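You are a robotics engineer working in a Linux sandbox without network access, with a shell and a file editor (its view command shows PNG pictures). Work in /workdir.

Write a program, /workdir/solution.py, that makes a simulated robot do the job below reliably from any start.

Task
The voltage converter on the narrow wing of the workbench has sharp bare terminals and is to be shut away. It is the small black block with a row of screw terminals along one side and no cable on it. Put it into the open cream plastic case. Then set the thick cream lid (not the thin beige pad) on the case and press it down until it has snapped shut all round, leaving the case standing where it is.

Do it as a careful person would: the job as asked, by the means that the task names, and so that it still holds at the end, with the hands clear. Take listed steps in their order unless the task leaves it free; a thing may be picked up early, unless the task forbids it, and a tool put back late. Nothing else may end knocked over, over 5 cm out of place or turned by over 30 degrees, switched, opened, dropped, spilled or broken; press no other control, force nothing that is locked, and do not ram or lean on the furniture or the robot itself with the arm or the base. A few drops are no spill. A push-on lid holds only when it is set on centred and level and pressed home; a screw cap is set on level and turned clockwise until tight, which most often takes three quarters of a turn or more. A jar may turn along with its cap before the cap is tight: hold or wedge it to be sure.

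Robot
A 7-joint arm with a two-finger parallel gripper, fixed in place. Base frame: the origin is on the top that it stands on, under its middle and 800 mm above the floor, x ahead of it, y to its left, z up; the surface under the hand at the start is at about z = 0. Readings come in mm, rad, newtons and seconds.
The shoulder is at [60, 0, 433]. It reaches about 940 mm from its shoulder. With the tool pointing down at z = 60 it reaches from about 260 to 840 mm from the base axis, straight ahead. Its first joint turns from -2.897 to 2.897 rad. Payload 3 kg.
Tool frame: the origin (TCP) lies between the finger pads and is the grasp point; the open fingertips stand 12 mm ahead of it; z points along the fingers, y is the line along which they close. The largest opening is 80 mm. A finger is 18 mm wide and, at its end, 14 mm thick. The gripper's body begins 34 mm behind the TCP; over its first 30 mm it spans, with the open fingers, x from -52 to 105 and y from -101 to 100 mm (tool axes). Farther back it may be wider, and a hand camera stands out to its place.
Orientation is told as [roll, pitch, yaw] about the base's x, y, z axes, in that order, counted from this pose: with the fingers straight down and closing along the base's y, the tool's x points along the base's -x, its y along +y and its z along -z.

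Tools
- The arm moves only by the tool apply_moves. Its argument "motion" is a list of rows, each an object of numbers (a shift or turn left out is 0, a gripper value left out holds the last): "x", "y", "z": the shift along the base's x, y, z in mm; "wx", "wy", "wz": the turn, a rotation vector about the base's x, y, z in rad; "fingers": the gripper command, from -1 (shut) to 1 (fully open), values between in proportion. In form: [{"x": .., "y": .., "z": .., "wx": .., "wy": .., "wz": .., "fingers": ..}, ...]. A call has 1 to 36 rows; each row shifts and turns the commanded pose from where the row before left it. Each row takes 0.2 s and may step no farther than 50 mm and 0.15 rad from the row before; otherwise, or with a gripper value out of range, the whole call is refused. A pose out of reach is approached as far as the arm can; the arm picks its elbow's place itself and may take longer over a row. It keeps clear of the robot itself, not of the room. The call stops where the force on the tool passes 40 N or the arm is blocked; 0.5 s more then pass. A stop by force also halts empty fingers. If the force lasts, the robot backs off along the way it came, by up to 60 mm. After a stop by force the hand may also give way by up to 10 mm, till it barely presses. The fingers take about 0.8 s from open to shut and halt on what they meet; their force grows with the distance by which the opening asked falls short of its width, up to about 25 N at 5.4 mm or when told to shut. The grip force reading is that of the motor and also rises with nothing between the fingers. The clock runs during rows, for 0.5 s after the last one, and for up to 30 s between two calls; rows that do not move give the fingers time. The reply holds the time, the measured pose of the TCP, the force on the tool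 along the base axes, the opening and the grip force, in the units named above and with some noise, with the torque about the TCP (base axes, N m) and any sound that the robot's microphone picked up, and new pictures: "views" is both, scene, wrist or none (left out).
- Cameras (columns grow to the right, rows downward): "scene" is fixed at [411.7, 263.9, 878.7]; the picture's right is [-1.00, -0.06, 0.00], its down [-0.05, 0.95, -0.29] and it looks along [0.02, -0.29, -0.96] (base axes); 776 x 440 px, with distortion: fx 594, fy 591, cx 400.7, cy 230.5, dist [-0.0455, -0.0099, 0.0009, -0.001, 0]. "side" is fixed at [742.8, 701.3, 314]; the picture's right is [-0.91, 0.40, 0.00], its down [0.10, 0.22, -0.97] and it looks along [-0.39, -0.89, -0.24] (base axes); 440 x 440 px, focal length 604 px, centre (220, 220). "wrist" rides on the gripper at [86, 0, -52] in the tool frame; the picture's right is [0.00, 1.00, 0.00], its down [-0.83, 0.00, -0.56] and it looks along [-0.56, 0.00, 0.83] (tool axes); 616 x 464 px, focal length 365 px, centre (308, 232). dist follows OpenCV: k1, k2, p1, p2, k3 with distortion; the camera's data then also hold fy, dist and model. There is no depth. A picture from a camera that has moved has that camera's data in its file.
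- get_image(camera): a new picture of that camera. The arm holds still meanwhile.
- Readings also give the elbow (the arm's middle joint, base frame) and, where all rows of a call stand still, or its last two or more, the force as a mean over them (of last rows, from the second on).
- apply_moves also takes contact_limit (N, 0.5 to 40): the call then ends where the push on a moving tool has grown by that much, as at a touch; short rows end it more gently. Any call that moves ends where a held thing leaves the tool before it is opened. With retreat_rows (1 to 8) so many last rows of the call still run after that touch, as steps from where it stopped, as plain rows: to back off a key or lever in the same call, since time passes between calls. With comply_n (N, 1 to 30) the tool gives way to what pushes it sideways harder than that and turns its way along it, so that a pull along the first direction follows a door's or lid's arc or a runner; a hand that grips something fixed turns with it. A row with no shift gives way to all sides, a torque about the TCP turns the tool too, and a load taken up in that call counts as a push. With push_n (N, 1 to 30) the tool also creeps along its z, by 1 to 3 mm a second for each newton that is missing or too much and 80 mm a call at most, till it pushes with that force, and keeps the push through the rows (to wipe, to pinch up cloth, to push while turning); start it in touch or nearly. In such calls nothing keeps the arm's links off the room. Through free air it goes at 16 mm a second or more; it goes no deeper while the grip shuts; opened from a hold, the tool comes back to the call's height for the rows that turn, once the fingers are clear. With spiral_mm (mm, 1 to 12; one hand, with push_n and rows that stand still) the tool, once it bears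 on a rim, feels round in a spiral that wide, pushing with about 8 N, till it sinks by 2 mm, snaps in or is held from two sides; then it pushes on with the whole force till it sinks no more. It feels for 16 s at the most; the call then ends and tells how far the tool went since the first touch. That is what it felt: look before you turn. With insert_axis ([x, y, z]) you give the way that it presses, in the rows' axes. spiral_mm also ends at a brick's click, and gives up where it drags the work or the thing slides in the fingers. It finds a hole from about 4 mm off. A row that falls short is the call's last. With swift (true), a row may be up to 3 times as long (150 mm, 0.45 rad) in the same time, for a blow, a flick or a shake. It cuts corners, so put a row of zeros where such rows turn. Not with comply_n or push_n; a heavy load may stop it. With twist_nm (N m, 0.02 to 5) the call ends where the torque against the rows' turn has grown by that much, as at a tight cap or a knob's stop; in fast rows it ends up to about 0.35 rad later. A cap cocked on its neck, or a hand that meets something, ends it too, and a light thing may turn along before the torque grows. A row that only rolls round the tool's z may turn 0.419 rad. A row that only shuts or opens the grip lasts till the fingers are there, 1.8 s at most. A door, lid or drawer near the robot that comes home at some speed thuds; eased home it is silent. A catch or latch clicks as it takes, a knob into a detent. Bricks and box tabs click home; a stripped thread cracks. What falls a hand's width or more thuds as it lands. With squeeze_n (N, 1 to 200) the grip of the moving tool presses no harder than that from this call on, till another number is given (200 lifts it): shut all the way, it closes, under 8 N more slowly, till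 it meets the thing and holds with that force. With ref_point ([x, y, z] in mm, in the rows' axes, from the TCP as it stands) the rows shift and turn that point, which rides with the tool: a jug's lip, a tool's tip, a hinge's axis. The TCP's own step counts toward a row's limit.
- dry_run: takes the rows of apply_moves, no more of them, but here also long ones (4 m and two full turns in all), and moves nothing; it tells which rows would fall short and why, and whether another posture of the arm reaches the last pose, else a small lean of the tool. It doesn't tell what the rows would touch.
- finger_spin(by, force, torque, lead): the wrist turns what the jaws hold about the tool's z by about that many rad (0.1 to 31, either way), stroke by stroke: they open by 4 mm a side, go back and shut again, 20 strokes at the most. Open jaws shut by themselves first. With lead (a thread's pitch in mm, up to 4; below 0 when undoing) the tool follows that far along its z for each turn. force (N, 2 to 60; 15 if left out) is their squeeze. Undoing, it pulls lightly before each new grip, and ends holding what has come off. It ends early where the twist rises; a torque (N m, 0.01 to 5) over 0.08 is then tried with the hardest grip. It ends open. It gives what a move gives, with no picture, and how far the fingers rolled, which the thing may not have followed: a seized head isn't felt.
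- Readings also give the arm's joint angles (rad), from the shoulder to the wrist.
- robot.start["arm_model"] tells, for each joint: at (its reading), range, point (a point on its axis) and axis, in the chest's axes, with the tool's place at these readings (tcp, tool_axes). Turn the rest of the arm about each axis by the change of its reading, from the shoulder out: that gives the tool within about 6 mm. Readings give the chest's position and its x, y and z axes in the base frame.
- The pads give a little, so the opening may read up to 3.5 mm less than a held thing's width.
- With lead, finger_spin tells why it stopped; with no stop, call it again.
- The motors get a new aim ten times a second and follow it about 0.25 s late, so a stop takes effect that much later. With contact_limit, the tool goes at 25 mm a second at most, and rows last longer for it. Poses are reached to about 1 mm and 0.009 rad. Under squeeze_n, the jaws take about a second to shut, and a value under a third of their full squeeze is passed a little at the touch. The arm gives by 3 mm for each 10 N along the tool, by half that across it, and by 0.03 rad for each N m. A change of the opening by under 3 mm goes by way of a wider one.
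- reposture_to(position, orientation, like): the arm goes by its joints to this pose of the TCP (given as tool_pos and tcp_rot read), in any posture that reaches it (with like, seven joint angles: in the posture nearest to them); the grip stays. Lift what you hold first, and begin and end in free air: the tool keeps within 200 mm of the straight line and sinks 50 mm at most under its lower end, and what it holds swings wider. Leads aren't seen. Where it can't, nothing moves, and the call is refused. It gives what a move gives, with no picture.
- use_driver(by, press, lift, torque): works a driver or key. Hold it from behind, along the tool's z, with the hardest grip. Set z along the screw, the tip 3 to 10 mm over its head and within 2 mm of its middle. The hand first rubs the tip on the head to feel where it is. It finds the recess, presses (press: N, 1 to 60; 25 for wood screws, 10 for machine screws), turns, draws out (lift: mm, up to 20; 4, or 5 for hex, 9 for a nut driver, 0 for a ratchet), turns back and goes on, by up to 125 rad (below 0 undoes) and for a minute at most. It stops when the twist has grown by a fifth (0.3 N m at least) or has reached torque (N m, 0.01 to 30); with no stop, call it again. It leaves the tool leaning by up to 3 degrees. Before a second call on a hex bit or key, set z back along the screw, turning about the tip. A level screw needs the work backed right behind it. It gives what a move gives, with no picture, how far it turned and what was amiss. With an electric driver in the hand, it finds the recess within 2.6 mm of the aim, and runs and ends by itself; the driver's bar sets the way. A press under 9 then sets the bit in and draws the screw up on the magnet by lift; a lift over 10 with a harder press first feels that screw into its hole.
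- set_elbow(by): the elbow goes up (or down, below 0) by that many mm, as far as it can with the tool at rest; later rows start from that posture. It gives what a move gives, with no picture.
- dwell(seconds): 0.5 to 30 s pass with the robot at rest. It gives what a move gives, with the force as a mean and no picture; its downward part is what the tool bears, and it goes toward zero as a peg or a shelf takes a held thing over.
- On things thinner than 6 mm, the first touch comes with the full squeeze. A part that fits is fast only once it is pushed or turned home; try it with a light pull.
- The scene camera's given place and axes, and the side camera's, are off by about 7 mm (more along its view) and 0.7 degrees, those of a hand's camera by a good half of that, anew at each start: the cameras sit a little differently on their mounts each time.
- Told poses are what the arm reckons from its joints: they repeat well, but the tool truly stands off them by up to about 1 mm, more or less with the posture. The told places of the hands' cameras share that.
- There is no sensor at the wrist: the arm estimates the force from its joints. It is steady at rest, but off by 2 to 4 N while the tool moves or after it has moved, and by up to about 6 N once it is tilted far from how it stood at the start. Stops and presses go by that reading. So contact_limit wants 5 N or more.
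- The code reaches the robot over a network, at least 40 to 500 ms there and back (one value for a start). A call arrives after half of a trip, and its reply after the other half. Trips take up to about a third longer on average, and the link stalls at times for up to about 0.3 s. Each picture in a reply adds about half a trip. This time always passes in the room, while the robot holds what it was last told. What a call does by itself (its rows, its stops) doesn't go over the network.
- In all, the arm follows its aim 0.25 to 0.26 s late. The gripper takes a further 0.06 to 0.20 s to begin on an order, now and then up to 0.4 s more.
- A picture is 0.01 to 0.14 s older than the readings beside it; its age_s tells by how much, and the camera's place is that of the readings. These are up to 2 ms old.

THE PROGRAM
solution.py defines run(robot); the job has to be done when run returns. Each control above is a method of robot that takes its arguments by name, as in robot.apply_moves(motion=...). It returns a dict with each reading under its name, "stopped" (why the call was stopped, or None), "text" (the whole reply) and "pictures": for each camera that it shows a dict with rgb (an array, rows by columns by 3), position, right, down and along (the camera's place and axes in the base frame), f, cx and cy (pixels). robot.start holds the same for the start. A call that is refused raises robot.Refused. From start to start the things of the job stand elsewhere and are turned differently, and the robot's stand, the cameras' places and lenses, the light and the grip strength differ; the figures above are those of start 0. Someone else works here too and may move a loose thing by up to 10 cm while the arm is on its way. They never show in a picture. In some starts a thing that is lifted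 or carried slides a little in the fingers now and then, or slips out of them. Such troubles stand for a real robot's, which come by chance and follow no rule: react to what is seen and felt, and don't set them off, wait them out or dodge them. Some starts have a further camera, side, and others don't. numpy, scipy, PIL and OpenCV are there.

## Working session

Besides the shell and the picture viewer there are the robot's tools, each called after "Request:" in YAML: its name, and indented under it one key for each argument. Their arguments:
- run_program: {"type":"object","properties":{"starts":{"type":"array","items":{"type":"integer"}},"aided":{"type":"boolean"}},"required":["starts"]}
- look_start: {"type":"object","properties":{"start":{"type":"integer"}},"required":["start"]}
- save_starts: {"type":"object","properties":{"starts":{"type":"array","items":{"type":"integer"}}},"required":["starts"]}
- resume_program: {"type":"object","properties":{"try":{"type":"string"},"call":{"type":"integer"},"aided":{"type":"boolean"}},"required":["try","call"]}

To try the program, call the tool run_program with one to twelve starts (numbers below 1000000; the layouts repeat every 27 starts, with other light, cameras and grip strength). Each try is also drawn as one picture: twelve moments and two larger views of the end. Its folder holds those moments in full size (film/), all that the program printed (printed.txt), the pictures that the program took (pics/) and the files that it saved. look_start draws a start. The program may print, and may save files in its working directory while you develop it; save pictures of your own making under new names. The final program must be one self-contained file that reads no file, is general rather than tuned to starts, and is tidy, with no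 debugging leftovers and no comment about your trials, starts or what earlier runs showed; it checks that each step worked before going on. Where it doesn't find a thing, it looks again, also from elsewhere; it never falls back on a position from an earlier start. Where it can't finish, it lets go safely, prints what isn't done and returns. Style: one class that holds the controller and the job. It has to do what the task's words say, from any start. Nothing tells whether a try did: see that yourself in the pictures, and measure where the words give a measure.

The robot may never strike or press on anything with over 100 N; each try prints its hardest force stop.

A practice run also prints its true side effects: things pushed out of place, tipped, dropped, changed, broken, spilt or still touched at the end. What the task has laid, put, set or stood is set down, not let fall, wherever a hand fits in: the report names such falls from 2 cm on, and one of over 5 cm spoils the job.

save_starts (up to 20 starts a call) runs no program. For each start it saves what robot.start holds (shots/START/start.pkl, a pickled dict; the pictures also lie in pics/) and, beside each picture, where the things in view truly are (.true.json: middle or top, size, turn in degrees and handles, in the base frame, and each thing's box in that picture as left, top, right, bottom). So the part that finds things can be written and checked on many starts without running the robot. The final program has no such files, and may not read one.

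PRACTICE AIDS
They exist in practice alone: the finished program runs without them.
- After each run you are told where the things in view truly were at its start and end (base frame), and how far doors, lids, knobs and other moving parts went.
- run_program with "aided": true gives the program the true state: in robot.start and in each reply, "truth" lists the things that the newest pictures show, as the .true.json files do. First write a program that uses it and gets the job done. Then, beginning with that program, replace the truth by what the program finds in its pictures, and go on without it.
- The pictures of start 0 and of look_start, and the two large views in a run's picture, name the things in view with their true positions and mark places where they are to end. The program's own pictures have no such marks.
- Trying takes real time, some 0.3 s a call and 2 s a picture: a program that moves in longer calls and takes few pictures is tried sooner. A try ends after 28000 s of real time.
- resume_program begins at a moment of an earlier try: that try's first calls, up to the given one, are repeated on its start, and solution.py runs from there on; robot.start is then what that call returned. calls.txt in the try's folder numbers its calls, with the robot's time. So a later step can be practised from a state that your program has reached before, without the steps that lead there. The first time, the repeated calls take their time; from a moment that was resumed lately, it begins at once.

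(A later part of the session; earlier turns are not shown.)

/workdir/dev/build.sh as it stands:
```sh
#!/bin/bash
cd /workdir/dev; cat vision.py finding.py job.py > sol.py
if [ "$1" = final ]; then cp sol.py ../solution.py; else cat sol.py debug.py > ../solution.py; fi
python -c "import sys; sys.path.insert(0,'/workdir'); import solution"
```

```bash
cd /workdir/dev; cat job.py
```

```text
# ---------------------------------------------------------------- the arm's joints

SHOULDER = np.array([60.0, 0.0, 433.0])


def arm_at(arm, joints):
    """A point on each joint's axis, these axes, and the tool's pose, at the given joint angles (rad)."""
    link, points, axes = pose_of(SHOULDER * UP), [], []
    for point, axis, turn in zip(np.array(arm['point']), np.array(arm['axis']), joints - arm['at']):
        points.append(carry(link, point))
        axes.append(link[:3, :3] @ axis)
        spin = Rotation.from_rotvec(turn * axis).as_matrix()
        link = link @ pose_of(point - spin @ point, axes=spin)
    return np.array(points), np.array(axes), link @ pose_of(arm['tcp'], axes=np.transpose(arm['tool_axes']))


def follow(arm, joints, tool):
    """The joints after the least change that brings the tool to a pose close by, as the arm does it;
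    and the way in which they can change with the tool at rest."""
    points, axes, now = arm_at(arm, joints)
    rates = np.r_[np.cross(axes, now[:3, 3] - points).T, np.degrees(axes.T)]
    return joints + np.linalg.pinv(rates) @ difference(tool, now), np.linalg.svd(rates)[2][-1]


def overrun(arm, joints):
    """How far the worst joint is beyond its range."""
    low, high = np.transpose(arm['range'])
    return np.max([low - joints, joints - high])


# ---------------------------------------------------------------- the job

# The hand's outermost points in the tool frame: housing, box at its back, wrist and camera.
HAND = np.array([(x, side * y, -height) for side in (-1, 1) for x, y, height in (
    (0, 95, 37), (-20, 98, 50), (-24, 98, 95), (-51, 17, 44), (-51, 17, 80), (-47, 12, 110), (-34, 34, 110),
    (-47, 12, 250), (80, 40, 42), (105, 40, 54))], float)
TIP = 12.5          # how far the fingertips stand ahead of the grasp point
OPEN = 80.0         # the widest gap of the fingers
MARGIN = 5.0        # the least distance kept between the robot and the wall
CLUTTER = 34.0      # everything on the bench is lower than this
SWIVEL = 50.0       # how far the hand turns from square to the wall
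ATTEMPTS = 20


class Job:
    def __init__(self, robot):
        self.robot = robot
        self.arm = robot.start['arm_model']
        self.reading = robot.start
        self.aim = self.tool()      # the commanded pose, from which rows count
        self.mount = np.eye(4)      # the wrist camera's true pose relative to its told one
        self.wall = None            # x along the wall, y out from it
        self.middle = 0.0           # where along the wall the work lies
        self.side = 1.0             # which way along the wall that is from the robot
        self.seen = {}              # the last pose of each thing, by name
        self.berths = {}            # poses at which each loose thing can be stood on the bench, by name
        self.load = None            # the thing in the fingers
        self.held = None            # its pose in the tool frame
        self.barred = []            # tool poses at which the way down to a grip was barred
        self.bumps = 0              # how often the arm itself was blocked
        self.stowed = False
        self.snapped = False

    def run(self):
        try:
            self.survey()
            self.shut_away()
            print('Done: the converter is in the case and the lid has snapped shut.')
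        except (RuntimeError, self.robot.Refused) as trouble:
            todo = 'the lid is not shut' if self.stowed else 'the converter is not in the case and the lid is not shut'
            print(f'Not done: {todo} ({trouble}).')
        try:
            self.withdraw()
        except (RuntimeError, self.robot.Refused) as trouble:
            print(f'Not done: the hand is not clear ({trouble}).')

    # ------------------------------------------------------------ steps

    def survey(self):
        """Find the wall, work out how the camera sits, and look for the three things."""
        views = [make_view(self.reading['pictures']['wrist'], self.tool(), self.reading['finger_gap'])]
        back = self.aim[:3, 0] * 50
        for shift, turn in ((50 * UP, 0), (back, 0), (50 * UP, 25), (-50 * UP, -50)):
            self.move(nudged(self.aim, np.r_[shift, 0, 0, turn]), pace=25)
            views.append(self.look())
            if self.see_wall(pair_up(views)):
                break
        else:
            raise RuntimeError('the wall behind the bench was not found')

        for along, out, height, turn, lean in ((-40, 190, 290, -28, 0), (40, 190, 290, 28, 0),
                                               (0, 90, 230, 0, 25), (-40, 130, 200, 0, -10)):
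            self.travel(self.station(self.middle + self.side * along, out, height, self.side * turn, lean))
            views.append(self.look())
            pairs = pair_up(views)
            self.see_wall(pairs)

        self.mount = calibrate(pairs)
        for view in views:
            view.camera = view.told @ self.mount
        if not self.see_wall(pairs):
            raise RuntimeError('the wall behind the bench could not be measured')
        for view in views[:-5:-1]:
            add_colour_maps(view, self.wall)
            for thing in (CONVERTER, CASE, LID):
                if self.seen.get(thing.name) is None:
                    self.seen[thing.name] = find(view, self.wall, thing)

    def shut_away(self):
        """Put the converter in and the lid on, going by how things lie at the start of each attempt."""
        for _ in range(ATTEMPTS):
            self.locate(LID)
            if self.is_on_case(LID):
                self.restage(LID)
                continue
            self.stow_converter()
            self.locate(LID)
            if self.fetch(LID):
                self.press_lid()
                self.release()
            if self.snapped:
                if not self.is_shut():
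                    raise RuntimeError('it snapped, but does not look shut')
                return
        raise RuntimeError('it would not snap')

    def stow_converter(self):
        """Stand the converter in the case, unless it stands there already."""
        for _ in range(ATTEMPTS):
            self.locate(CONVERTER)
            self.locate(CASE)
            self.stowed = self.is_stowed()
            if self.stowed:
                return
            if self.fetch(CONVERTER):
                goal = self.line_up()
                if goal is None:
                    self.park()
                else:
                    # The case is too narrow for the fingers: they may come to its rim first.
                    rim = self.seen[CASE.name][2, 3] + LID.seat
                    self.touch_down(shifted(goal, max(0, rim + TIP - goal[2, 3]) * UP))
                    self.move(shifted(self.aim, 2 * UP))
                self.release()
        raise RuntimeError('the converter would not go in')

    def press_lid(self):
        """Set the held lid on the rim and press; where it doesn't snap, line it up anew and try close by."""
        for aside in (0.0, 0.0, 1.0, -1.0, 2.0, -2.0):
            goal = self.line_up()
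            if goal is None:
                break
            goal = shifted(goal, aside * self.seen[CASE.name][:3, 1])
            if self.touch_down(goal) < 4 and self.holding():
                resting = self.aim
                self.move(shifted(resting, -12 * UP), pace=1, contact_limit=24)
                self.move(shifted(resting, (self.tool()[2, 3] - resting[2, 3] + 0.5) * UP), pace=2)
            if self.snapped or not self.holding():
                return
            self.move(shifted(goal, 32 * UP), pace=8)
            view = self.look()
            if self.see_load(view) and not self.see_case(view):
                # The case has come up with the lid, so that is fast although no snap was heard.
                self.snapped = True
                self.touch_down(goal)
                return
        self.park()

    def withdraw(self):
        """Set down anything still held and take the hand up and away from the wall."""
        if self.wall is None:
            return
        if self.holding():
            self.move(shifted(self.aim, -60 * UP), pace=3, contact_limit=7)
        self.release()
        self.travel(self.station(self.by_wall(self.aim[:3, 3])[0], 170, 220))

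    # ------------------------------------------------------------ looking

    def look(self):
        self.send([{'x': 0.0}], views='wrist')
        view = make_view(self.reading['pictures']['wrist'], self.tool(), self.reading['finger_gap'])
        view.camera = view.told @ self.mount
        if self.wall is not None:
            add_colour_maps(view, self.wall)
        return view

    def look_at(self, pose):
        along, out, _ = self.by_wall(pose[:3, 3])
        self.travel(self.station(along, max(out + 15, 75), 130))
        return self.look()

    def see_wall(self, pairs):
        """Measure the wall, and mark the stretch of it that the scene camera watches."""
        wall, support = fit_wall(pairs, self.aim[:3, 3])
        if support < 40:
            return False
        self.wall = wall
        scene = self.robot.start['pictures']['scene']
        watched = scene['position'] - np.asarray(scene['along']) * scene['position'][2] / scene['along'][2]
        foot, work = self.by_wall(np.array([SHOULDER, watched]))[:, 0]
        self.side = np.sign(work - foot)
        self.middle = foot + self.side * np.clip(abs(work - foot), 400, 480)
        return True

    def locate(self, thing):
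        """Find the thing from close by, searching along the bench if it is not where it was."""
        lookouts = [(0, 130, 240, 0), (-110, 150, 220, 0), (130, 150, 220, 0), (0, 230, 280, 20), (0, 100, 170, 0)]
        last = expected = self.seen.get(thing.name)
        for _ in range(3 * len(lookouts)):
            if expected is not None:
                last, view = expected, self.look_at(expected)
            elif lookouts:
                along, *rest = lookouts.pop(0)
                self.travel(self.station(self.middle + along, *rest))
                view = self.look()
            else:
                break
            pose = find(view, self.wall, thing, last, self.others(thing))
            if pose is not None and expected is not None and np.linalg.norm((pose - expected)[:2, 3]) < 25:
                self.seen[thing.name] = pose
                if thing is not CASE and thing.name not in self.berths:
                    self.berths[thing.name] = self.find_berths(thing, view)
                return
            expected = pose
        raise RuntimeError(f'the {thing.name} was not found')

    def find_berths(self, thing, view):
        """The lid goes back where it lies; the converter to a spot where the hand can turn round it."""
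        pose = self.seen[thing.name]
        if thing is LID:
            return [pose_of(pose[:3, 3] * [1, 1, 0], yaw_of(pose) + yaw) for yaw in (0, 180)]
        spot = free_spot(view, self.wall, thing, pose, 95)
        return [self.wall @ pose_of((*spot, 0), yaw) for yaw in range(0, 360, 3)]

    def see_load(self, view):
        """Measure how the load sits in the fingers; the pads square it, and it may slide or swing between them."""
        if not self.holding():
            return False
        closing = self.held[1, :3]
        tight = np.r_[2.5 + 3 * (1 - abs(closing)), 2 + 4 * abs(closing)]
        wide = np.r_[3 + 10 * (1 - abs(closing)), 4 + 16 * abs(closing)]
        square = np.sign(closing) * (abs(closing) == abs(closing).max())
        squared = self.held @ small_move(np.r_[0, 0, 0, np.degrees(np.cross(square, closing))])
        fits = [fit_edges(view, self.load, view.tool @ held, spread, self.others(self.load))
                for held, spread in product((self.held, squared), (tight, wide))]
        pose, evidence = max(fits, key=lambda fit: fit[1])
        if evidence < 0.45:
            return False
        self.held = np.linalg.inv(view.tool) @ pose
        return True

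    def see_case(self, view):
        """Measure the part of the case that shows beside the load."""
        screens = [(self.load, view.tool @ self.held)]
        if self.load is LID:
            screens.append((CONVERTER, self.seen[CONVERTER.name]))
        pose, evidence = fit_edges(view, CASE, self.seen[CASE.name], (4, 4, 0, 0, 0, 3), screens)
        if evidence < 0.5:
            return False
        self.seen[CASE.name] = pose
        return True

    def is_on_case(self, thing):
        """Whether any of the thing lies over the case."""
        case = self.seen.get(CASE.name)
        return case is not None and heights(carry(self.seen[thing.name], 0.95 * thing.underside), [(CASE, case)]).any()

    def is_stowed(self):
        """Whether the converter stands flat on the floor of the case, inside its walls."""
        inside = np.linalg.inv(self.seen[CASE.name]) @ self.seen[CONVERTER.name]
        within = (np.abs(carry(inside, CONVERTER.underside)[:, :2]) < OUTSIDE).all()
        return within and inside[2, 3] < CONVERTER.seat + 4 and tilt_of(inside) < 6

    def is_shut(self):
        """Whether the lid lies level on the case, edge on edge."""
        seat = self.seen[CASE.name] @ pose_of(LID.seat * UP)
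        view = self.look_at(seat)
        pose, evidence = fit_edges(view, LID, seat, (8, 8, 3, 3, 3, 5))
        return likeness(view, LID, pose, evidence) > LIKELY and abs(pose[2, 3] - seat[2, 3]) < 3 and tilt_of(pose) < 2

    # ------------------------------------------------------------ planning

    def others(self, thing):
        """The other things that have been seen, each with its pose."""
        return [(other, self.seen[other.name]) for other in (CONVERTER, CASE, LID)
                if other is not thing and self.seen.get(other.name) is not None]

    def by_wall(self, points):
        """Points as along the wall, out from it, and up."""
        return carry(np.linalg.inv(self.wall), points)

    def station(self, along, out, height, turn=0.0, lean=0.0):
        return self.wall @ tool_pose((along, out, height), 90 + turn, lean)

    def swivel(self, tool):
        return abs(wrap(yaw_of(tool) - yaw_of(self.wall) - 90))

    def clearance(self, tool):
        """The distance between the wall and the hand."""
        return self.by_wall(carry(tool, np.r_[HAND, *map(corners, finger_boxes(OPEN))]))[:, 1].min()

    def fits(self, tool, margin=MARGIN):
        """Whether the hand keeps off the wall, and its body off the bench and what lies there."""
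        if self.swivel(tool) > SWIVEL or self.clearance(tool) < margin:
            return False
        body = carry(tool, HAND)
        return (body[:, 2] > np.where(self.by_wall(body)[:, 1] < 100, 20, CLUTTER)).all()

    def arm_clearance(self, joints):
        """The distance between the wall and the drums of elbow and wrist."""
        points, axes, _ = arm_at(self.arm, joints)
        along, out, up = (axes[[3, 5]] @ self.wall[:3, :3]).T
        bulge = np.maximum([111, 56] * out, [-111, -130] * out) + 55 * np.hypot(along, up)
        return (self.by_wall(points[[3, 5]])[:, 1] - bulge).min()

    def foresee(self, joints, stops):
        """Whether the arm keeps off the wall on its way through these tool poses, and how much at ease it stays."""
        room, strains, before = 35.0, [], self.arm_clearance(joints)
        for start, goal in zip((self.aim, *stops), stops):
            for tool in straight(start, goal, 35)[1:]:
                joints = follow(self.arm, joints, tool)[0]
                now = self.arm_clearance(joints)
                room, before = min(room, now) if now < before else room, now
                across = np.cross(UP, tool[:3, 3] - SHOULDER)
                swing = abs((arm_at(self.arm, joints)[0][3] - SHOULDER) @ across) / np.linalg.norm(across)
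                strains.append(max(0, (swing - 100) / 3) + max(0, 500 * overrun(self.arm, joints)))
        return room > MARGIN, room - np.mean(strains)

    def elbow_steps(self, *stops):
        """Small steps of the joints, with the tool at rest, to the best posture for the way through these poses.
        None if no posture keeps the arm off the wall."""
        start, free = follow(self.arm, np.array(self.reading['joint angles']), self.aim)
        clear, ease = self.foresee(start, stops)
        options = [(clear, ease + 5, [])]
        for way in (free, -free) if ease < 30 else ():
            joints, steps = start, []
            while len(steps) < 14:
                joints, free = follow(self.arm, joints + 0.2 * way, self.aim)
                way, steps = free * np.sign(free @ way), steps + [joints]
                if overrun(self.arm, joints) > -0.01 or self.arm_clearance(joints) < MARGIN:
                    break
                clear, ease = self.foresee(joints, stops)
                options.append((clear, ease - 0.3 * len(steps), steps))
        clear, _, steps = max(options, key=lambda option: option[:2])
        return steps if clear else None

    def has_room(self, thing, tool, width, gap):
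        """Whether the fingers can come down at this gap and close to this width without meeting another thing."""
        sweep = floor_of(((-10, width / 2 + 1, TIP), (10, gap / 2 + 16, TIP)))
        tips = carry(tool, np.r_[sweep, sweep * [1, -1, 1]])
        barred = any(np.abs(difference(tool, stop)[[0, 1, 5]]).max() < 6 and tool[2, 3] < stop[2, 3]
                     for stop in self.barred)
        return not barred and (tips[:, 2] > heights(tips, self.others(thing))).all()

    def grips(self, thing, headings):
        """The possible grips on the thing, as tool pose and gap to come down with, the best first."""
        pose, found = self.seen[thing.name], []
        upright = difference(pose_of(pose[:3, 3], yaw_of(pose)), pose)
        shares = (0, 0.25, 0.5, 0.75, 1) if tilt_of(pose) > 1 else (0,)
        for rank, (box, tips) in enumerate(thing.holds):
            for heading, lean, offset, share in product(headings, (5, 10, 15, 20), (0, 4, 8, -6), shares):
                x, y, _ = box.mean(0) + offset * pose_of(yaw=heading)[:3, 0]
                tool = pose @ tool_pose((x, y, tips + TIP + 7 * np.sin(np.radians(lean))), heading, lean)
                tool = nudged(tool, share * upright)
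                if self.fits(tool):
                    skew = np.degrees(abs(tool[:3, 1] @ pose[:3, 2]))
                    cost = (12 * rank + 2 * abs(wrap(heading, 90)) + 1.5 * skew + 0.5 * lean + 0.6 * abs(offset)
                            + max(0, 13 - self.clearance(tool)))
                    found.append((cost, tool, np.ptp(carry(np.linalg.inv(tool) @ pose, corners(box))[:, 1])))
        for _, tool, width in sorted(found, key=lambda entry: entry[0]):
            for gap in np.minimum(OPEN, (width + 16, width + 8)):
                if self.has_room(thing, tool, width, gap) and self.elbow_steps(tool) is not None:
                    yield tool, gap

    def seat_pose(self, thing, held):
        """The tool's pose when the thing, held like this, sits in its place in or on the case."""
        return min((self.seen[CASE.name] @ pose_of(thing.seat * UP, yaw) @ np.linalg.inv(held) for yaw in (0, 180)),
                   key=self.swivel)

    # ------------------------------------------------------------ handling

    def fetch(self, thing):
        """Pick the thing up with a grip that also suits the case; if there is none, move it for the next attempt."""
        for grip, gap in self.grips(thing, (90, 270)):
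            seat = self.seat_pose(thing, np.linalg.inv(grip) @ self.seen[thing.name])
            if self.fits(seat) and self.elbow_steps(grip, seat) is not None:
                return self.take(thing, grip, gap, seat)
        self.restage(thing)
        return False

    def restage(self, thing):
        """Bring the thing to its berth in any way that is possible."""
        grip = next(self.grips(thing, range(0, 360, 5) if thing is CONVERTER else (90, 270)), None)
        if grip is None:
            self.drag(thing)
        elif self.take(thing, *grip):
            self.park()
            self.release()

    def drag(self, thing):
        """Slide the thing towards its berth under the fingertips, where they cannot get round it."""
        pose = self.seen[thing.name]
        along, out, height = self.by_wall(carry(pose, (*thing.holds[-1][0].mean(0)[:2], thing.bounds[1, 2])))
        touches = [self.station(along, out + offset, height + TIP, 0, lean)
                   for offset, lean in product((0, 8, 16), (5, 15))]
        touch = next((tool for tool in touches if self.fits(tool)), None)
        if touch is None or not self.travel(shifted(touch, 25 * UP), touch):
            raise RuntimeError(f'the hand cannot get at the {thing.name}')
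        way = (self.berths[thing.name][0] - pose)[:3, 3] * [1, 1, 0]
        way *= min(1, 45 / (np.linalg.norm(way) + 1e-6))
        self.fingers(0)
        if not self.move(shifted(touch, -6 * UP), pace=2, contact_limit=6):
            self.move(shifted(self.aim, -2.5 * UP))
            self.move(shifted(self.aim, way), pace=2.5, contact_limit=15)
            self.seen[thing.name] = shifted(pose, way)
        self.release()

    def take(self, thing, grip, gap, *onward):
        """Grip the thing where it was last seen and lift it over the clutter."""
        pose = self.seen[thing.name]
        if not self.travel(shifted(grip, 45 * pose[:3, 2]), grip, *onward):
            self.barred.append(shifted(grip, 45 * UP))
            return False
        self.fingers(gap)
        now, evidence = fit_edges(self.look(), thing, pose, (3, 3, 2, 0, 0, 3), self.others(thing))
        if evidence < 0.45 or np.linalg.norm((now - pose)[:2, 3]) > 4:
            self.release()
            return False
        self.move(grip, pace=5, contact_limit=8)
        if self.tool()[2, 3] - grip[2, 3] > 3:
            self.barred.append(pose_of((*grip[:2, 3], self.tool()[2, 3]), axes=grip[:3, :3]))
            self.move(shifted(grip, 45 * pose[:3, 2]), pace=10)
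            self.release()
            return False
        self.fingers(0)
        self.load, self.held = thing, np.linalg.inv(self.tool()) @ pose
        self.lift(18)
        if self.see_load(self.look()):
            return self.lift()
        if self.holding():
            self.touch_down(grip)
        self.release()
        return False

    def lift(self, least=0.0):
        """Raise the load over the clutter. Tells whether it is still held."""
        if self.holding():
            lowest = carry(self.aim @ self.held, self.load.underside)[:, 2].min()
            rise = max(CLUTTER - max(lowest, 0), least)
            if rise > 2:
                self.move(shifted(self.aim, rise * UP), pace=8)
        return self.holding()

    def line_up(self):
        """Hang the load over its seat in the case as the camera shows both. Gives the tool's pose at the seat."""
        thing = self.load
        rise = (CLUTTER + 12 * (thing is LID) - thing.seat) * UP
        for _ in range(5):
            goal = self.seat_pose(thing, self.held)
            if not self.fits(goal, MARGIN / 2) or not self.arrange(shifted(goal, rise), goal):
                break
            arrived = self.move(shifted(goal, rise), pace=20)
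            view = self.look()
            if not self.see_load(view) or arrived and not self.see_case(view):
                break
            better = self.seat_pose(thing, self.held)
            change = np.abs(difference(better, goal))
            if arrived and change[:3].max() < 3 and change[3:].max() < 2 and self.fits(better, MARGIN / 2):
                return better
        return None

    def park(self):
        """Stand the load at its berth, turned so that this grip and the next are both easy."""
        def strain(berth):
            square = berth @ pose_of(yaw=90 + 180 * (berth[:3, 1] @ self.wall[:3, 1] < 0))
            return max(self.swivel(berth @ np.linalg.inv(self.held)), self.swivel(square))

        if not self.holding():
            return
        berth = min(self.berths[self.load.name], key=strain)
        goal = self.off_wall(berth @ np.linalg.inv(self.held))
        if not self.arrange(shifted(goal, CLUTTER * UP), goal):
            raise RuntimeError(f'the arm has no room to put the {self.load.name} back')
        self.move(shifted(goal, CLUTTER * UP), pace=15)
        self.see_load(self.look())
        if self.holding():
            self.touch_down(self.off_wall(berth @ np.linalg.inv(self.held)))

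    def touch_down(self, goal):
        """Lower the load till it bears. Gives how far above the goal that was."""
        near = shifted(goal, 5 * UP)
        self.move(shifted(goal, (self.aim[2, 3] - goal[2, 3]) * UP))
        if self.move(near, pace=5, contact_limit=8):
            for _ in range(3):
                miss = difference(near, self.tool())
                if np.abs(miss[[0, 1, 3, 4, 5]]).max() < 0.45:
                    break
                self.move(nudged(self.aim, 0.6 * miss))
        if self.holding():
            self.move(shifted(self.aim, (goal[2, 3] - 5 - self.aim[2, 3]) * UP), pace=1, contact_limit=6)
        return self.tool()[2, 3] - goal[2, 3]

    def release(self):
        """Open a little, go up clear of everything on the bench, then open all the way."""
        if self.holding():
            self.forget_load()
            self.fingers(min(OPEN, self.reading['finger_gap'] + 12))
        self.move(shifted(self.aim, max(0, CLUTTER + 25 - self.aim[2, 3]) * UP), pace=10)
        self.fingers(OPEN)

    def holding(self):
        if self.load is not None and self.reading['finger_gap'] < 15:
            self.forget_load()
        return self.load is not None

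    def forget_load(self):
        """Note where the load should come to rest, now that it leaves the fingers."""
        self.seen[self.load.name] = settle(self.load, self.tool() @ self.held, self.others(self.load))
        self.load = None

    # ------------------------------------------------------------ the arm

    def tool(self):
        axes = Rotation.from_euler('xyz', self.reading['tcp_rot']).as_matrix()
        return pose_of(self.reading['tool_pos'], axes=axes @ np.diag([-1.0, 1.0, -1.0]))

    def send(self, rows, **options):
        """One call to the arm. Tells whether it ran to its end and got there."""
        self.reading = self.robot.apply_moves(motion=rows, **options)
        if self.load is LID and 'snap' in str(self.reading.get('heard')):
            self.snapped = True
        if self.reading['stopped']:
            self.aim = self.tool()
            self.bumps += 'blocked' in self.reading['stopped']
            if self.bumps > 3:
                self.bumps = 0
                raise RuntimeError('the arm keeps being blocked')
        return not self.reading['stopped']

    def fingers(self, gap):
        self.send([{'fingers': 2 * gap / OPEN - 1}] * 3)

    def off_wall(self, tool, least=MARGIN):
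        return shifted(tool, self.wall[:3, 1] * max(0, least - self.clearance(tool)))

    def move(self, goal, pace=35.0, **options):
        """Go straight to the goal, `pace` mm a row, bowing out where the hand would near the wall."""
        path = straight(self.aim, goal, pace)
        if self.wall is not None:
            least = min(MARGIN, self.clearance(path[0]), self.clearance(path[-1]))
            path = [self.off_wall(pose, least) for pose in path]
        steps = [difference(pose, before) for before, pose in zip(path, path[1:])]
        rows = [dict(zip(('x', 'y', 'z', 'wx', 'wy', 'wz'), np.r_[s[:3], np.radians(s[3:])].tolist())) for s in steps]
        self.aim = goal
        if not all(self.send(rows[k:k + 36], **options) for k in range(0, len(rows), 36)):
            return False
        # A pose out of reach is given up without a stop, and rows then count from where the tool is.
        if np.abs(difference(goal, self.tool())).max() > 3 + 0.4 * np.linalg.norm(self.reading['ft_force']):
            self.aim = self.tool()
            return False
        return True

    def travel(self, goal, *onward):
        """Move the empty hand, rising clear of the clutter first. `onward` are the poses that are to follow."""
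        if self.aim[2, 3] < CLUTTER + 20:
            self.move(shifted(self.aim, (CLUTTER + 25 - self.aim[2, 3]) * UP), pace=10)
        for _ in range(8):
            if not self.arrange(goal, *onward):
                break
            step = difference(goal, self.aim)
            share = 150 / max(150, np.linalg.norm(step[:3]))
            if self.move(nudged(self.aim, share * step)) and share == 1:
                return True
        return False

    def arrange(self, *stops):
        """Put the elbow right for the way through these poses. Tells whether the arm will then keep off the wall."""
        pose = dict(position=list(self.reading['tool_pos']), orientation=list(self.reading['tcp_rot']))
        for joints in self.elbow_steps(*stops) or ():
            try:
                self.reading = self.robot.reposture_to(like=joints.tolist(), **pose)
            except self.robot.Refused:
                break
            self.aim = self.tool()
            if self.reading['stopped']:
                break
        return self.foresee(np.array(self.reading['joint angles']), stops)[0]


def run(robot):
    Job(robot).run()
```

```bash
cd /workdir/dev; ./build.sh; cat vision.py finding.py
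```

```text
"""Shut the voltage converter away: into the cream case, lid on, pressed until it snaps.

Everything is found with the wrist camera, whose mounting error is worked out from its own
pictures. The things lie close to a wall, so each grip is planned against the measured wall.
Lengths are in mm, angles in degrees unless said otherwise, and a pose is a 4 x 4 matrix.
"""
from itertools import combinations, product
from types import SimpleNamespace

import cv2
import numpy as np
from scipy.ndimage import maximum_filter1d
from scipy.optimize import least_squares, linprog
from scipy.spatial.transform import Rotation

UP = np.array([0.0, 0.0, 1.0])
LIKELY = 0.42       # the least likeness at which a thing counts as seen


# ---------------------------------------------------------------- poses

def pose_of(place=(0, 0, 0), yaw=0.0, axes=None):
    pose = np.eye(4)
    if axes is None:
        c, s = np.cos(np.radians(yaw)), np.sin(np.radians(yaw))
        axes = [[c, -s, 0], [s, c, 0], [0, 0, 1]]
    pose[:3, :3], pose[:3, 3] = axes, place
    return pose


def tool_pose(place, heading, lean=0.0):
    """Fingers down, the camera's side towards `heading`, the hand leaning that way by `lean`."""
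    return pose_of(place, axes=Rotation.from_euler('xyz', [180, lean, heading], degrees=True).as_matrix())


def shifted(pose, by):
    return pose_of(pose[:3, 3] + by, axes=pose[:3, :3])


def nudged(pose, step):
    """Shift by step[:3] and turn in place by the rotation vector step[3:]."""
    turn = Rotation.from_rotvec(step[3:], degrees=True).as_matrix()
    return pose_of(pose[:3, 3] + step[:3], axes=turn @ pose[:3, :3])


def small_move(step):
    return nudged(np.eye(4), np.asarray(step, float))


def difference(pose, other):
    """The step that nudges `other` to `pose`."""
    turn = Rotation.from_matrix(pose[:3, :3] @ other[:3, :3].T).as_rotvec(degrees=True)
    return np.r_[pose[:3, 3] - other[:3, 3], turn]


def straight(start, goal, pace):
    """Poses from start to goal, at most `pace` mm and 5 degrees apart."""
    step = difference(goal, start)
    count = int(np.ceil(max(np.linalg.norm(step[:3]) / pace, np.linalg.norm(step[3:]) / 5, 1)))
    return [nudged(start, step * k / count) for k in range(count + 1)]


def carry(pose, points):
    return np.asarray(points, float) @ pose[:3, :3].T + pose[:3, 3]


def yaw_of(pose):
    return np.degrees(np.arctan2(pose[1, 0], pose[0, 0]))


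def tilt_of(pose):
    return np.degrees(np.arccos(np.clip(pose[2, 2], -1, 1)))


def wrap(angle, period=360.0):
    return (angle + period / 2) % period - period / 2


# ---------------------------------------------------------------- shapes

def outline(x0, x1, y0, y1, z, corner=0.0):
    """The sides of a level rectangle, without the corners."""
    return ([((x0 + corner, y, z), (x1 - corner, y, z)) for y in (y0, y1)]
            + [((x, y0 + corner, z), (x, y1 - corner, z)) for x in (x0, x1)])


def rounded(x, y, z, radius=5.5):
    """The sides and corner chords of a level rectangle with rounded corners, about the origin."""
    a, b = radius * 0.1, radius * 0.55
    return outline(-x, x, -y, y, z, radius + 1) + [
        ((i * (x - a), j * (y - b), z), (i * (x - b), j * (y - a), z)) for i, j in product((-1, 1), repeat=2)]


def corners(box):
    return np.array(list(product(*zip(*box))), float)


def floor_of(box):
    """A fine grid of points on the bottom of a box."""
    xs, ys = (np.linspace(low, high, int((high - low) / 2.5) + 2) for low, high in np.transpose(box)[:2])
    return np.array(list(product(xs, ys, [box[0][2]])))


def shape(name, boxes, groups, **traits):
    """A thing as solid boxes and visible edges, the origin under its middle.

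    Each group is a list of edges, the length of the pieces to cut them into, and the step in log
    tone that counts as half sure for them. A piece is kept as five sample points. Of the traits,
    `seat` is the height of its place in or on the case, and `holds` are the parts to take it by,
    the best first, each with the height for the fingertips.
    """
    pieces, contrasts = [], []
    for edges, length, contrast in groups:
        for a, b in np.array(edges, float):
            count = max(1, round(np.linalg.norm(b - a) / length))
            share = (np.arange(5 * count) + 0.5) / (5 * count)
            pieces.append((a + share[:, None] * (b - a)).reshape(count, 5, 3))
            contrasts += [contrast] * count
    boxes = np.array(boxes, float)
    return SimpleNamespace(name=name, boxes=boxes, pieces=np.concatenate(pieces), contrasts=np.array(contrasts),
                           bounds=np.array([boxes[:, 0].min(0), boxes[:, 1].max(0)]),
                           underside=np.concatenate([floor_of(box) for box in boxes]), **traits)


def converter_shape(front=-10.2, back=27.1, side=24.1, tip=-23.8, fin=16.6, pitch=11.7, plate=1.0,
                    toe=-27.0, heel=-7.5, ear=31.5, top=22.8):
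    """A block with a row of finned terminals on its -x side, standing on a mounting plate."""
    fins = pitch * np.arange(-2, 3)
    block, whole = np.array([((front, -side, 0), (back, side, top)), ((tip, -side, 0), (back, side, top))])
    boxes = [block, ((toe, -ear, 0), (heel, ear, plate)),
             ((tip, fins[0], 0), (front, fins[-1], 9)), ((4, -ear + 1, 0), (13, ear - 1, plate))]
    boxes += [((tip, y - 0.5, 0), (front, y + 0.5, fin)) for y in fins]
    edges = outline(front, back, -side, side, top) + outline(front, back, -side, side, 0)
    edges += [((x, y, 0), (x, y, top)) for x in (front, back) for y in (-side, side)]
    edges += outline(toe, heel, -ear, ear, plate / 2, 2)
    edges += [((tip, y, fin), end) for y in fins for end in ((front, y, fin), (tip, y, 9))]
    return shape('converter', boxes, [(edges, 9, 0.08)], colour='dark', seat=2.7,
                 holds=[(whole, 6.0), (whole, 11.0), (block, 17.5)])


def shell(height):
    """The four walls of the case or the lid."""
    (x, y), (u, v) = OUTSIDE, CAVITY
    return [((-x, -y, 0), (-u, y, height)), ((u, -y, 0), (x, y, height)),
            ((-x, -y, 0), (x, -v, height)), ((-x, v, 0), (x, y, height))]


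def case_shape(floor=1.9, rim=12.9):
    (x, y), (u, v) = OUTSIDE, CAVITY
    faint = rounded(x, y, rim) + rounded(x, y, 0) + outline(-u, u, -v, v, floor, 1)
    return shape('case', shell(rim) + [((-x, -y, 0), (x, y, floor))],
                 [(faint, 9, 0.02), (outline(-u, u, -v, v, rim, 1), 4, 0.06)], colour='cream')


def lid_shape(ceiling=13.0, top=15.0):
    x, y = OUTSIDE
    whole = np.array([(-x, -y, 0), (x, y, top)])
    return shape('lid', shell(top) + [((-x, -y, ceiling), (x, y, top))],
                 [(rounded(x, y, top) + rounded(x, y, 0), 9, 0.02)], colour='cream', seat=14.0,
                 holds=[(whole, 2.5), (whole, 5.5), (whole, 8.5)])


OUTSIDE, CAVITY = (34.9, 49.75), (31.95, 46.8)      # half the size of the case, and of the room in it
CONVERTER, CASE, LID = converter_shape(), case_shape(), lid_shape()


def heights(points, things):
    """The height of the bench under each point, or of whichever of the (thing, pose) pairs lies there."""
    ground = np.zeros(len(points))
    for thing, pose in things:
        local = carry(np.linalg.inv(pose), points)[:, None, :2]
        over = ((local > thing.boxes[:, 0, :2]) & (local < thing.boxes[:, 1, :2])).all(-1)
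        tops = carry(pose, np.c_[local[:, 0], (over * thing.boxes[:, 1, 2]).max(1)])[:, 2]
        ground = np.maximum(ground, tops * over.any(1))
    return ground


def settle(thing, pose, supports):
    """How the thing comes to rest when it is let down at this place: with its middle as low as can be."""
    level, under = pose_of(pose[:3, 3] * [1, 1, 0], yaw_of(pose)), 0.98 * thing.underside
    ground = heights(carry(level, under), supports)
    if not ground.any():
        return level
    z, slope_x, slope_y = linprog([1, 0, 0], -np.c_[np.ones(len(under)), under[:, :2]], under[:, 2] - ground,
                                  bounds=(None, None)).x
    return level @ small_move((0, 0, z, np.degrees(np.arctan(slope_y)), -np.degrees(np.arctan(slope_x)), 0))


def finger_boxes(gap):
    """The two fingers in the tool frame."""
    inner = gap / 2 + 0.5
    boxes = np.array([((-10, inner, -6), (10, inner + 15, 13)), ((-11, inner + 5, -45), (11, inner + 32, 0))])
    return np.concatenate([boxes, np.sort(boxes * [1, -1, 1], axis=1)])


# ---------------------------------------------------------------- pictures

def make_view(picture, tool, gap):
    """A wrist picture with its told camera pose and log brightness, yellowness and redness."""
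    axes = np.stack([picture[key] for key in ('right', 'down', 'along')], 1)
    told = pose_of(picture['position'], axes=Rotation.from_matrix(axes).as_matrix())
    red, green, blue = cv2.split(np.log(picture['rgb'].astype(np.float32) + 8))
    tones = cv2.merge([(red + green + blue) / 3, (red + green) / 2 - blue, red - green])
    view = SimpleNamespace(rgb=picture['rgb'], told=told, camera=told, tool=tool, f=picture['f'],
                           centre=np.array([picture['cx'], picture['cy']]) - 0.5, tones=tones,
                           sharp=cv2.GaussianBlur(tones[..., :2] * np.float32([1, 2]), (0, 0), 0.7),
                           soft=cv2.GaussianBlur(tones, (0, 0), 1.5), spots=None, fingers=finger_boxes(gap))
    fingers = silhouette(view, view.fingers, tool)
    view.clear = 1 - cv2.dilate(fingers, np.ones((41, 41), np.uint8))
    return view


def project(view, points):
    local = (points - view.camera[:3, 3]) @ view.camera[:3, :3]
    return view.centre + view.f * local[..., :2] / np.maximum(local[..., 2:], 1.0)


def rays(view, pixels):
    return np.c_[(pixels - view.centre) / view.f, np.ones(len(pixels))] @ view.camera[:3, :3].T


def pick(image, pixels):
    """The image at these pixels (any leading shape); zero outside it."""
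    grid = np.clip(pixels, -9, 9999).astype(np.float32).reshape(pixels.shape[0], -1, 2)
    values = cv2.remap(image, grid, None, cv2.INTER_LINEAR)
    return values.reshape(pixels.shape[:-1] + image.shape[2:])


def silhouette(view, boxes, pose):
    mask = np.zeros(view.rgb.shape[:2], np.uint8)
    for box in boxes:
        pixels = np.clip(project(view, carry(pose, corners(box))), -4000, 4000)
        cv2.fillConvexPoly(mask, cv2.convexHull(np.round(pixels * 8).astype(np.int32)), 1, shift=3)
    return mask


def hidden(view, points, boxes, pose):
    """Which points lie behind the boxes, as seen from the camera."""
    back = np.linalg.inv(pose)
    eye = carry(back, view.camera[:3, 3])
    way = (carry(back, points) - eye)[:, None] + 1e-9
    enter, leave = (boxes[:, 0] + 0.25 - eye) / way, (boxes[:, 1] - 0.25 - eye) / way
    near, far = np.minimum(enter, leave).max(-1), np.maximum(enter, leave).min(-1)
    return ((near < far) & (near < 1) & (far > 0)).any(1)


# ---------------------------------------------------------------- camera mount and wall

def match_spots(view, other):
    """Pixel pairs that show the same spot in two views."""
    for v in (view, other):
        if v.spots is None:
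            # Even out the contrast, so that the faint grain of a wall counts as much as anything else.
            detail = cv2.GaussianBlur(v.tones[..., 0], (0, 0), 0.7) - cv2.GaussianBlur(v.tones[..., 0], (0, 0), 12)
            detail /= np.sqrt(cv2.GaussianBlur(detail ** 2, (0, 0), 12) + 1e-4)
            finder = cv2.SIFT_create(contrastThreshold=0.03, enable_precise_upscale=True)
            keys, words = finder.detectAndCompute(np.uint8(np.clip(128 + 45 * detail, 0, 255)), v.clear)
            v.spots = np.array([key.pt for key in keys]).reshape(-1, 2)
            v.words = np.sqrt(words / words.sum(1, keepdims=True)) if keys else None
    if min(len(view.spots), len(other.spots)) < 2:
        return np.zeros((0, 2)), np.zeros((0, 2))
    found = cv2.BFMatcher().knnMatch(view.words, other.words, k=2)
    good = [best for best, second in found if best.distance < 0.75 * second.distance]
    return view.spots[[m.queryIdx for m in good]], other.spots[[m.trainIdx for m in good]]


def pair_up(views):
    """The matched spots of every two views that stand apart."""
    return [(view, other, *match_spots(view, other)) for view, other in combinations(views, 2)
            if np.linalg.norm((view.told - other.told)[:3, 3]) > 20]


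def calibrate(pairs):
    """The camera's true pose relative to its told one: that which makes matched rays meet best."""
    def misses(step):
        error, out = small_move(step), []
        for view, other, here, there in pairs:
            view.camera, other.camera = view.told @ error, other.told @ error
            a, b = rays(view, here), rays(other, there)
            base = other.camera[:3, 3] - view.camera[:3, 3]
            across_a, across_b = np.cross(base, b) @ view.camera[:3, :2], np.cross(base, a) @ other.camera[:3, :2]
            size = np.sqrt((across_a ** 2).sum(1) + (across_b ** 2).sum(1))
            out.append(view.f * (a * np.cross(base, b)).sum(1) / size * min(1, np.sqrt(60 / max(len(a), 1))))
        return np.concatenate(out + [step * [0.15, 0.15, 0.15, 1.5, 1.5, 1.5]])

    step = np.zeros(6)
    for scale in (3.0, 1.0, 0.4):
        step = least_squares(misses, step, loss='cauchy', f_scale=scale, x_scale=[1, 1, 1, 0.1, 0.1, 0.1]).x
    return small_move(step)


def triangulate(pairs):
    """The matched spots in space, with a rough standard error for each."""
    points, errors = [np.zeros((0, 3))], [np.zeros(0)]
    for view, other, here, there in pairs:
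        a, b = rays(view, here), rays(other, there)
        base, across = other.camera[:3, 3] - view.camera[:3, 3], np.cross(a, b)
        size = (across ** 2).sum(1) + 1e-12
        depth_a, depth_b = ((np.cross(base, way) * across).sum(1) / size for way in (b, a))
        end_a, end_b = view.camera[:3, 3] + depth_a[:, None] * a, other.camera[:3, 3] + depth_b[:, None] * b
        good = (depth_a > 60) & (depth_a < 800) & (np.linalg.norm(end_a - end_b, axis=1) < 0.006 * depth_a)
        points.append((end_a + end_b)[good] / 2)
        errors.append((0.5 + 0.3 * depth_a / view.f / np.sqrt(size))[good])
    return np.concatenate(points), np.concatenate(errors)


def fit_wall(pairs, hand):
    """The upright plane with most spots on it, as a pose with y towards the hand; and their number."""
    points, errors = triangulate(pairs)
    keep = (points[:, 2] > 35) & (errors < 6)
    points, errors = points[keep, :2], errors[keep]
    if len(points) < 10:
        return None, 0
    best = (0, 0.0, 0.0)
    for angle in np.radians(np.arange(360.0)):
        normal = np.array([np.cos(angle), np.sin(angle)])
        offsets = np.sort(points @ normal)
        counts = (np.searchsorted(offsets, offsets + 8) - np.arange(len(offsets))) * (offsets < hand[:2] @ normal - 30)
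        best = max(best, (counts.max(), angle, offsets[counts.argmax()] + 4))
    angle, offset = least_squares(lambda x: (points @ [np.cos(x[0]), np.sin(x[0])] - x[1]) / errors,
                                  best[1:], loss='cauchy', x_scale=[0.01, 1]).x
    return pose_of((offset * np.cos(angle), offset * np.sin(angle), 0), np.degrees(angle) - 90), best[0]


# ---------------------------------------------------------------- finding things

def top_view(view, image, frame, xs, ys, z):
    """The image laid out on the level plane at height z, over a grid in the given frame."""
    x, y = np.meshgrid(xs, ys)
    return pick(image, project(view, carry(frame, np.stack([x, y, np.full(x.shape, z)], -1))))


def add_colour_maps(view, wall):
    """Mark what is cream, dark and bare bench, measured against the bench in the same picture."""
    along = carry(np.linalg.inv(wall), view.camera[:3, 3])[0]
    grid = (wall, along + np.arange(-300, 300, 3.0), np.arange(35, 200, 3.0), 0)
    tones = top_view(view, view.soft, *grid)[top_view(view, view.clear, *grid) > 0]
    if len(tones) < 50:
        tones = view.soft.reshape(-1, 3)
    tones = tones[tones[:, 0] > np.percentile(tones[:, 0], 85) - 0.45]
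    levels = np.sort(tones[:, 1])
    counts = np.searchsorted(levels, levels + 0.025) - np.arange(len(levels))
    level = levels[np.flatnonzero(counts >= 0.4 * counts.max())[0]] + 0.02
    bench = np.median(tones[np.abs(tones[:, 1] - level) < 0.025], axis=0)
    bright, yellow, red = cv2.split(view.soft - bench)

    def above(value, limit, width):
        return np.clip((value - limit) / width + 0.5, 0, 1)

    view.dark = above(-bright, 0.68, 0.3)
    view.cream = above(yellow, 0.1, 0.03) * above(-red, -0.11, 0.03) * above(bright, -1.0, 0.2)
    view.bare = above(bright, -0.55, 0.1) * above(-np.abs(yellow), -0.055, 0.02) * above(-np.abs(red), -0.05, 0.02)


def colour_match(view, thing, pose, others=()):
    """How well the thing's colour fills its outline and keeps out of a band round it, 0 to 1."""
    inside = silhouette(view, thing.boxes, pose)
    scale = view.f / np.linalg.norm(pose[:3, 3] - view.camera[:3, 3])
    away = cv2.distanceTransform(1 - inside, cv2.DIST_L2, 3) / scale
    inside, band = (inside & view.clear) > 0, (away > 2) & (away < 7) & (view.clear > 0)
    if inside.sum() < 50 or band.sum() < 50:
        return 0.0
    colour = getattr(view, thing.colour)
    filling = np.maximum(colour, view.dark) if thing is CASE else colour
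    spilled = colour[band]
    if thing is CONVERTER:      # the shadow round it is dark too, but less so
        spilled *= view.soft[band, 0] < np.percentile(view.soft[inside, 0], 70) + 0.15
    for other, place in others:
        spilled *= 1 - silhouette(view, other.boxes, place)[band]
    return filling[inside].mean() * (1 - spilled.mean() ** 2)


def blobs(view, wall, thing, count):
    """Rough level poses of patches that have the thing's colour and size."""
    cell, height = 3.0, 0.6 * thing.bounds[1, 2]
    along = carry(np.linalg.inv(wall), view.camera[:3, 3])[0]
    xs, ys = along + np.arange(-420, 420, cell), np.arange(-15, 330, cell)
    colour = top_view(view, getattr(view, thing.colour) * view.clear, wall, xs, ys, height)
    filling = colour
    if thing is CASE:
        filling = colour + 0.5 * top_view(view, view.dark * view.clear, wall, xs, ys, height)
    half = (25, 25) if thing is CONVERTER else thing.bounds[1, :2]
    u, v = np.meshgrid(*[np.arange(-24, 25) * cell] * 2)
    yaws, scores = np.arange(0, 180, 10), []
    for c, s in zip(np.cos(np.radians(yaws)), np.sin(np.radians(yaws))):
        out = np.maximum(np.abs(c * u + s * v) - half[0], np.abs(c * v - s * u) - half[1])
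        inside, band = np.float32(out < -1), np.float32((out > 5) & (out < 13))
        scores.append(cv2.filter2D(filling, -1, inside / inside.sum(), borderType=cv2.BORDER_CONSTANT)
                      - cv2.filter2D(colour, -1, band / band.sum(), borderType=cv2.BORDER_CONSTANT))
    score, which, found = np.max(scores, 0), np.argmax(scores, 0), []
    while len(found) < count and score.max() > 0.35:
        row, col = np.unravel_index(score.argmax(), score.shape)
        found.append(wall @ pose_of((xs[col], ys[row], 0), yaws[which[row, col]]))
        cv2.circle(score, (int(col), int(row)), int(1.3 * half[0] / cell), 0, -1)
    return found


def edge_profiles(view, thing, pose, reach, screens):
    """For each visible piece of edge: the edge strength across it, whether the thing's colour is
    beside that, and how the piece moves in the picture as the thing moves along its own axes."""
    points = carry(pose, thing.pieces)
    pixels = project(view, points)
    size = np.array(view.rgb.shape[1::-1])
    way = pixels[:, -1] - pixels[:, 0]
    length = np.linalg.norm(way, axis=1)
    seen = (length > 2) & ((pixels > 4) & (pixels < size - 5)).all((1, 2))
    for boxes, place in [(thing.boxes, pose), (view.fingers, view.tool)] + [(s.boxes, at) for s, at in screens]:
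        seen &= ~hidden(view, points[:, ::2].reshape(-1, 3), boxes, place).reshape(-1, 3).any(1)
    if not seen.any():
        return np.zeros((0, 2 * reach + 1)), np.zeros((0, 2 * reach + 1)), np.zeros((0, 6))
    middle, normal = points[seen, 2], way[seen, ::-1] / length[seen, None] * [1, -1]
    line = pixels[seen, :, None] + np.arange(-reach - 1, reach + 2)[:, None] * normal[:, None, None]
    line = np.clip(line, 0, size - 1)
    tones = pick(view.sharp, line).mean(1)
    strength = np.linalg.norm(tones[:, 2:] - tones[:, :-2], axis=-1) / (2 * thing.contrasts[seen, None])
    coloured = maximum_filter1d(pick(getattr(view, thing.colour), line).mean(1), 7)[:, 1:-1]
    axes = pose[:3, :3].T
    moves = list(axes) + [np.cross(np.radians(axis), middle - pose[:3, 3]) for axis in axes]
    motion = [((project(view, middle + 0.1 * move) - pixels[seen, 2]) * normal).sum(1) / 0.1 for move in moves]
    return strength, coloured, np.stack(motion, 1)


def fit_edges(view, thing, pose, spread, screens=()):
    """Fit the thing's edges to the view. Gives the pose and the mean edge evidence, 0 to 1.

    `spread` is how far off the pose may be, along and about the thing's own axes; zero holds a value.
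    `screens` are other things, each with its pose, that may hide parts of this one.
    """
    spread, draw = np.array(spread, float), np.random.default_rng(0)
    free = spread > 0
    for share in (1.0, 0.5, 0.2) if free.any() else ():
        strength, coloured, motion = edge_profiles(view, thing, pose, 40, screens)
        evidence = strength / (strength + 1) * (0.25 + 0.75 * coloured)
        evidence = np.max([gain * maximum_filter1d(evidence, width)
                           for width, gain in ((1, 1.0), (3, 0.85), (7, 0.6), (15, 0.35))], axis=0)
        rows, steps = np.arange(len(motion)), np.zeros((1, 6))
        for narrow, keep in ((1.0, 24), (0.4, 12), (0.2, 6), (0.08, 1)):
            tries = draw.uniform(-1, 1, (len(steps), 2400 // len(steps), 6)) * spread * share * narrow
            steps = np.r_[steps, (steps[:, None] + tries).reshape(-1, 6)]
            columns = np.clip(np.round(steps @ motion.T).astype(int) + 40, 0, 80)
            steps = steps[np.argsort(-evidence[rows, columns].sum(1), kind='stable')[:keep]]
        pose = pose @ small_move(steps[0])
    for slack in (2.0, 1.2, 0.8, 0.8):
        strength, _, motion = edge_profiles(view, thing, pose, 4, screens)
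        if len(motion) < 6:
            return pose, 0.0
        inner = strength[:, 1:-1]
        peaks = inner * ((inner >= strength[:, :-2]) & (inner > strength[:, 2:]))
        value = peaks / (peaks + 1) / (1 + (np.arange(-3, 4) / (2 * slack)) ** 2)
        rows, best = np.arange(len(inner)), value.argmax(1)
        left, top, right = (strength[rows, best + k] for k in range(3))
        offset = best - 3 + np.clip((right - left) / (2 * np.maximum(2 * top - left - right, 1e-6)), -0.5, 0.5)
        weight = value[rows, best] / np.sqrt(1 + (offset / slack) ** 2)
        system = np.r_[motion[:, free] * weight[:, None], np.diag(0.5 / spread[free])]
        step = np.zeros(6)
        step[free] = np.linalg.lstsq(system, np.r_[offset * weight, np.zeros(free.sum())], rcond=None)[0]
        pose = pose @ small_move(step)
    top = peaks[:, 2:5].max(1)
    return pose, float(np.mean(top / (top + 1)))


def likeness(view, thing, pose, evidence, others=()):
    """How well the fitted thing explains the picture, 0 to 1. The edges inside tell the case from the lid."""
    if thing is not CONVERTER:
        as_case, as_lid = (fit_edges(view, twin, pose, (3, 3, 3, 0, 0, 3))[1] for twin in (CASE, LID))
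        if (as_case > 0.74 * as_lid) != (thing is CASE):
            return 0.0
    return evidence * colour_match(view, thing, pose, others)


def level_fits(view, wall, thing, others):
    """Fits of the thing lying level on the bench, anywhere in the view."""
    for blob in blobs(view, wall, thing, 3):
        turns = range(0, 360, 30) if thing is CONVERTER else (0,)
        fits = [fit_edges(view, thing, blob @ pose_of(yaw=turn), (9, 9, 0, 0, 0, 18), others) for turn in turns]
        for rough, _ in sorted(fits, key=lambda fit: -fit[1])[:3]:
            yield fit_edges(view, thing, rough, (3, 3, 3, 0, 0, 3), others)


def fallen_fits(view, wall, thing, last, others):
    """Fits of the thing near its last pose, where it may lie on the others or lean against them."""
    guesses = [settle(thing, shifted(last, wall[:3, :2] @ step), others)
               for step in product(range(-90, 91, 6), range(-24, 25, 12))]
    guesses.sort(key=lambda guess: -colour_match(view, thing, guess, others))
    fits = [fit_edges(view, thing, guess, (6, 8, 4, 7, 7, 14), others) for guess in [last] + guesses[:14]]
    for rough, _ in sorted(fits, key=lambda fit: -fit[1])[:4]:
        pose, evidence = fit_edges(view, thing, rough, (3, 3, 3, 5, 5, 3), others)
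        if tilt_of(pose) < 5:
            pose, evidence = fit_edges(view, thing, pose_of(pose[:3, 3], yaw_of(pose)), (3, 3, 3, 0, 0, 3), others)
        yield pose, evidence


def find(view, wall, thing, last=None, others=()):
    """The pose of the thing in this view, or None. `others` are the other things, each with its pose."""
    fits = list(level_fits(view, wall, thing, others))
    if last is not None and thing is CASE:
        fits.append(fit_edges(view, thing, last, (6, 6, 0, 0, 0, 8), others))
    elif last is not None:
        fits += fallen_fits(view, wall, thing, last, others)
    scores = [likeness(view, thing, pose, evidence, others) for pose, evidence in fits]
    return fits[np.argmax(scores)][0] if max(scores, default=0) > LIKELY else None


def free_spot(view, wall, thing, pose, out):
    """A bare place (along, out) for the thing near its own, and about `out` from the wall."""
    cell = 2.0
    along = carry(np.linalg.inv(wall), pose[:3, 3])[0]
    xs, ys = along + np.arange(-200, 200, cell), np.arange(0, 220, cell)
    own = cv2.dilate(silhouette(view, thing.boxes, pose), np.ones((21, 21), np.uint8))
    taken = np.uint8(top_view(view, np.maximum(view.bare, own), wall, xs, ys, 0) < 0.5)
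    taken[ys < 40] = 0
    taken = cv2.morphologyEx(taken, cv2.MORPH_OPEN, np.ones((2, 2), np.uint8))
    room = np.minimum(cv2.distanceTransform(1 - taken, cv2.DIST_L2, 5) * cell, np.linalg.norm(thing.bounds[1, :2]) + 6)
    x, y = np.meshgrid(xs, ys)
    best = np.argmax(room - 0.4 * np.abs(y - out) - 0.03 * np.abs(x - along))
    return x.flat[best], y.flat[best]
```

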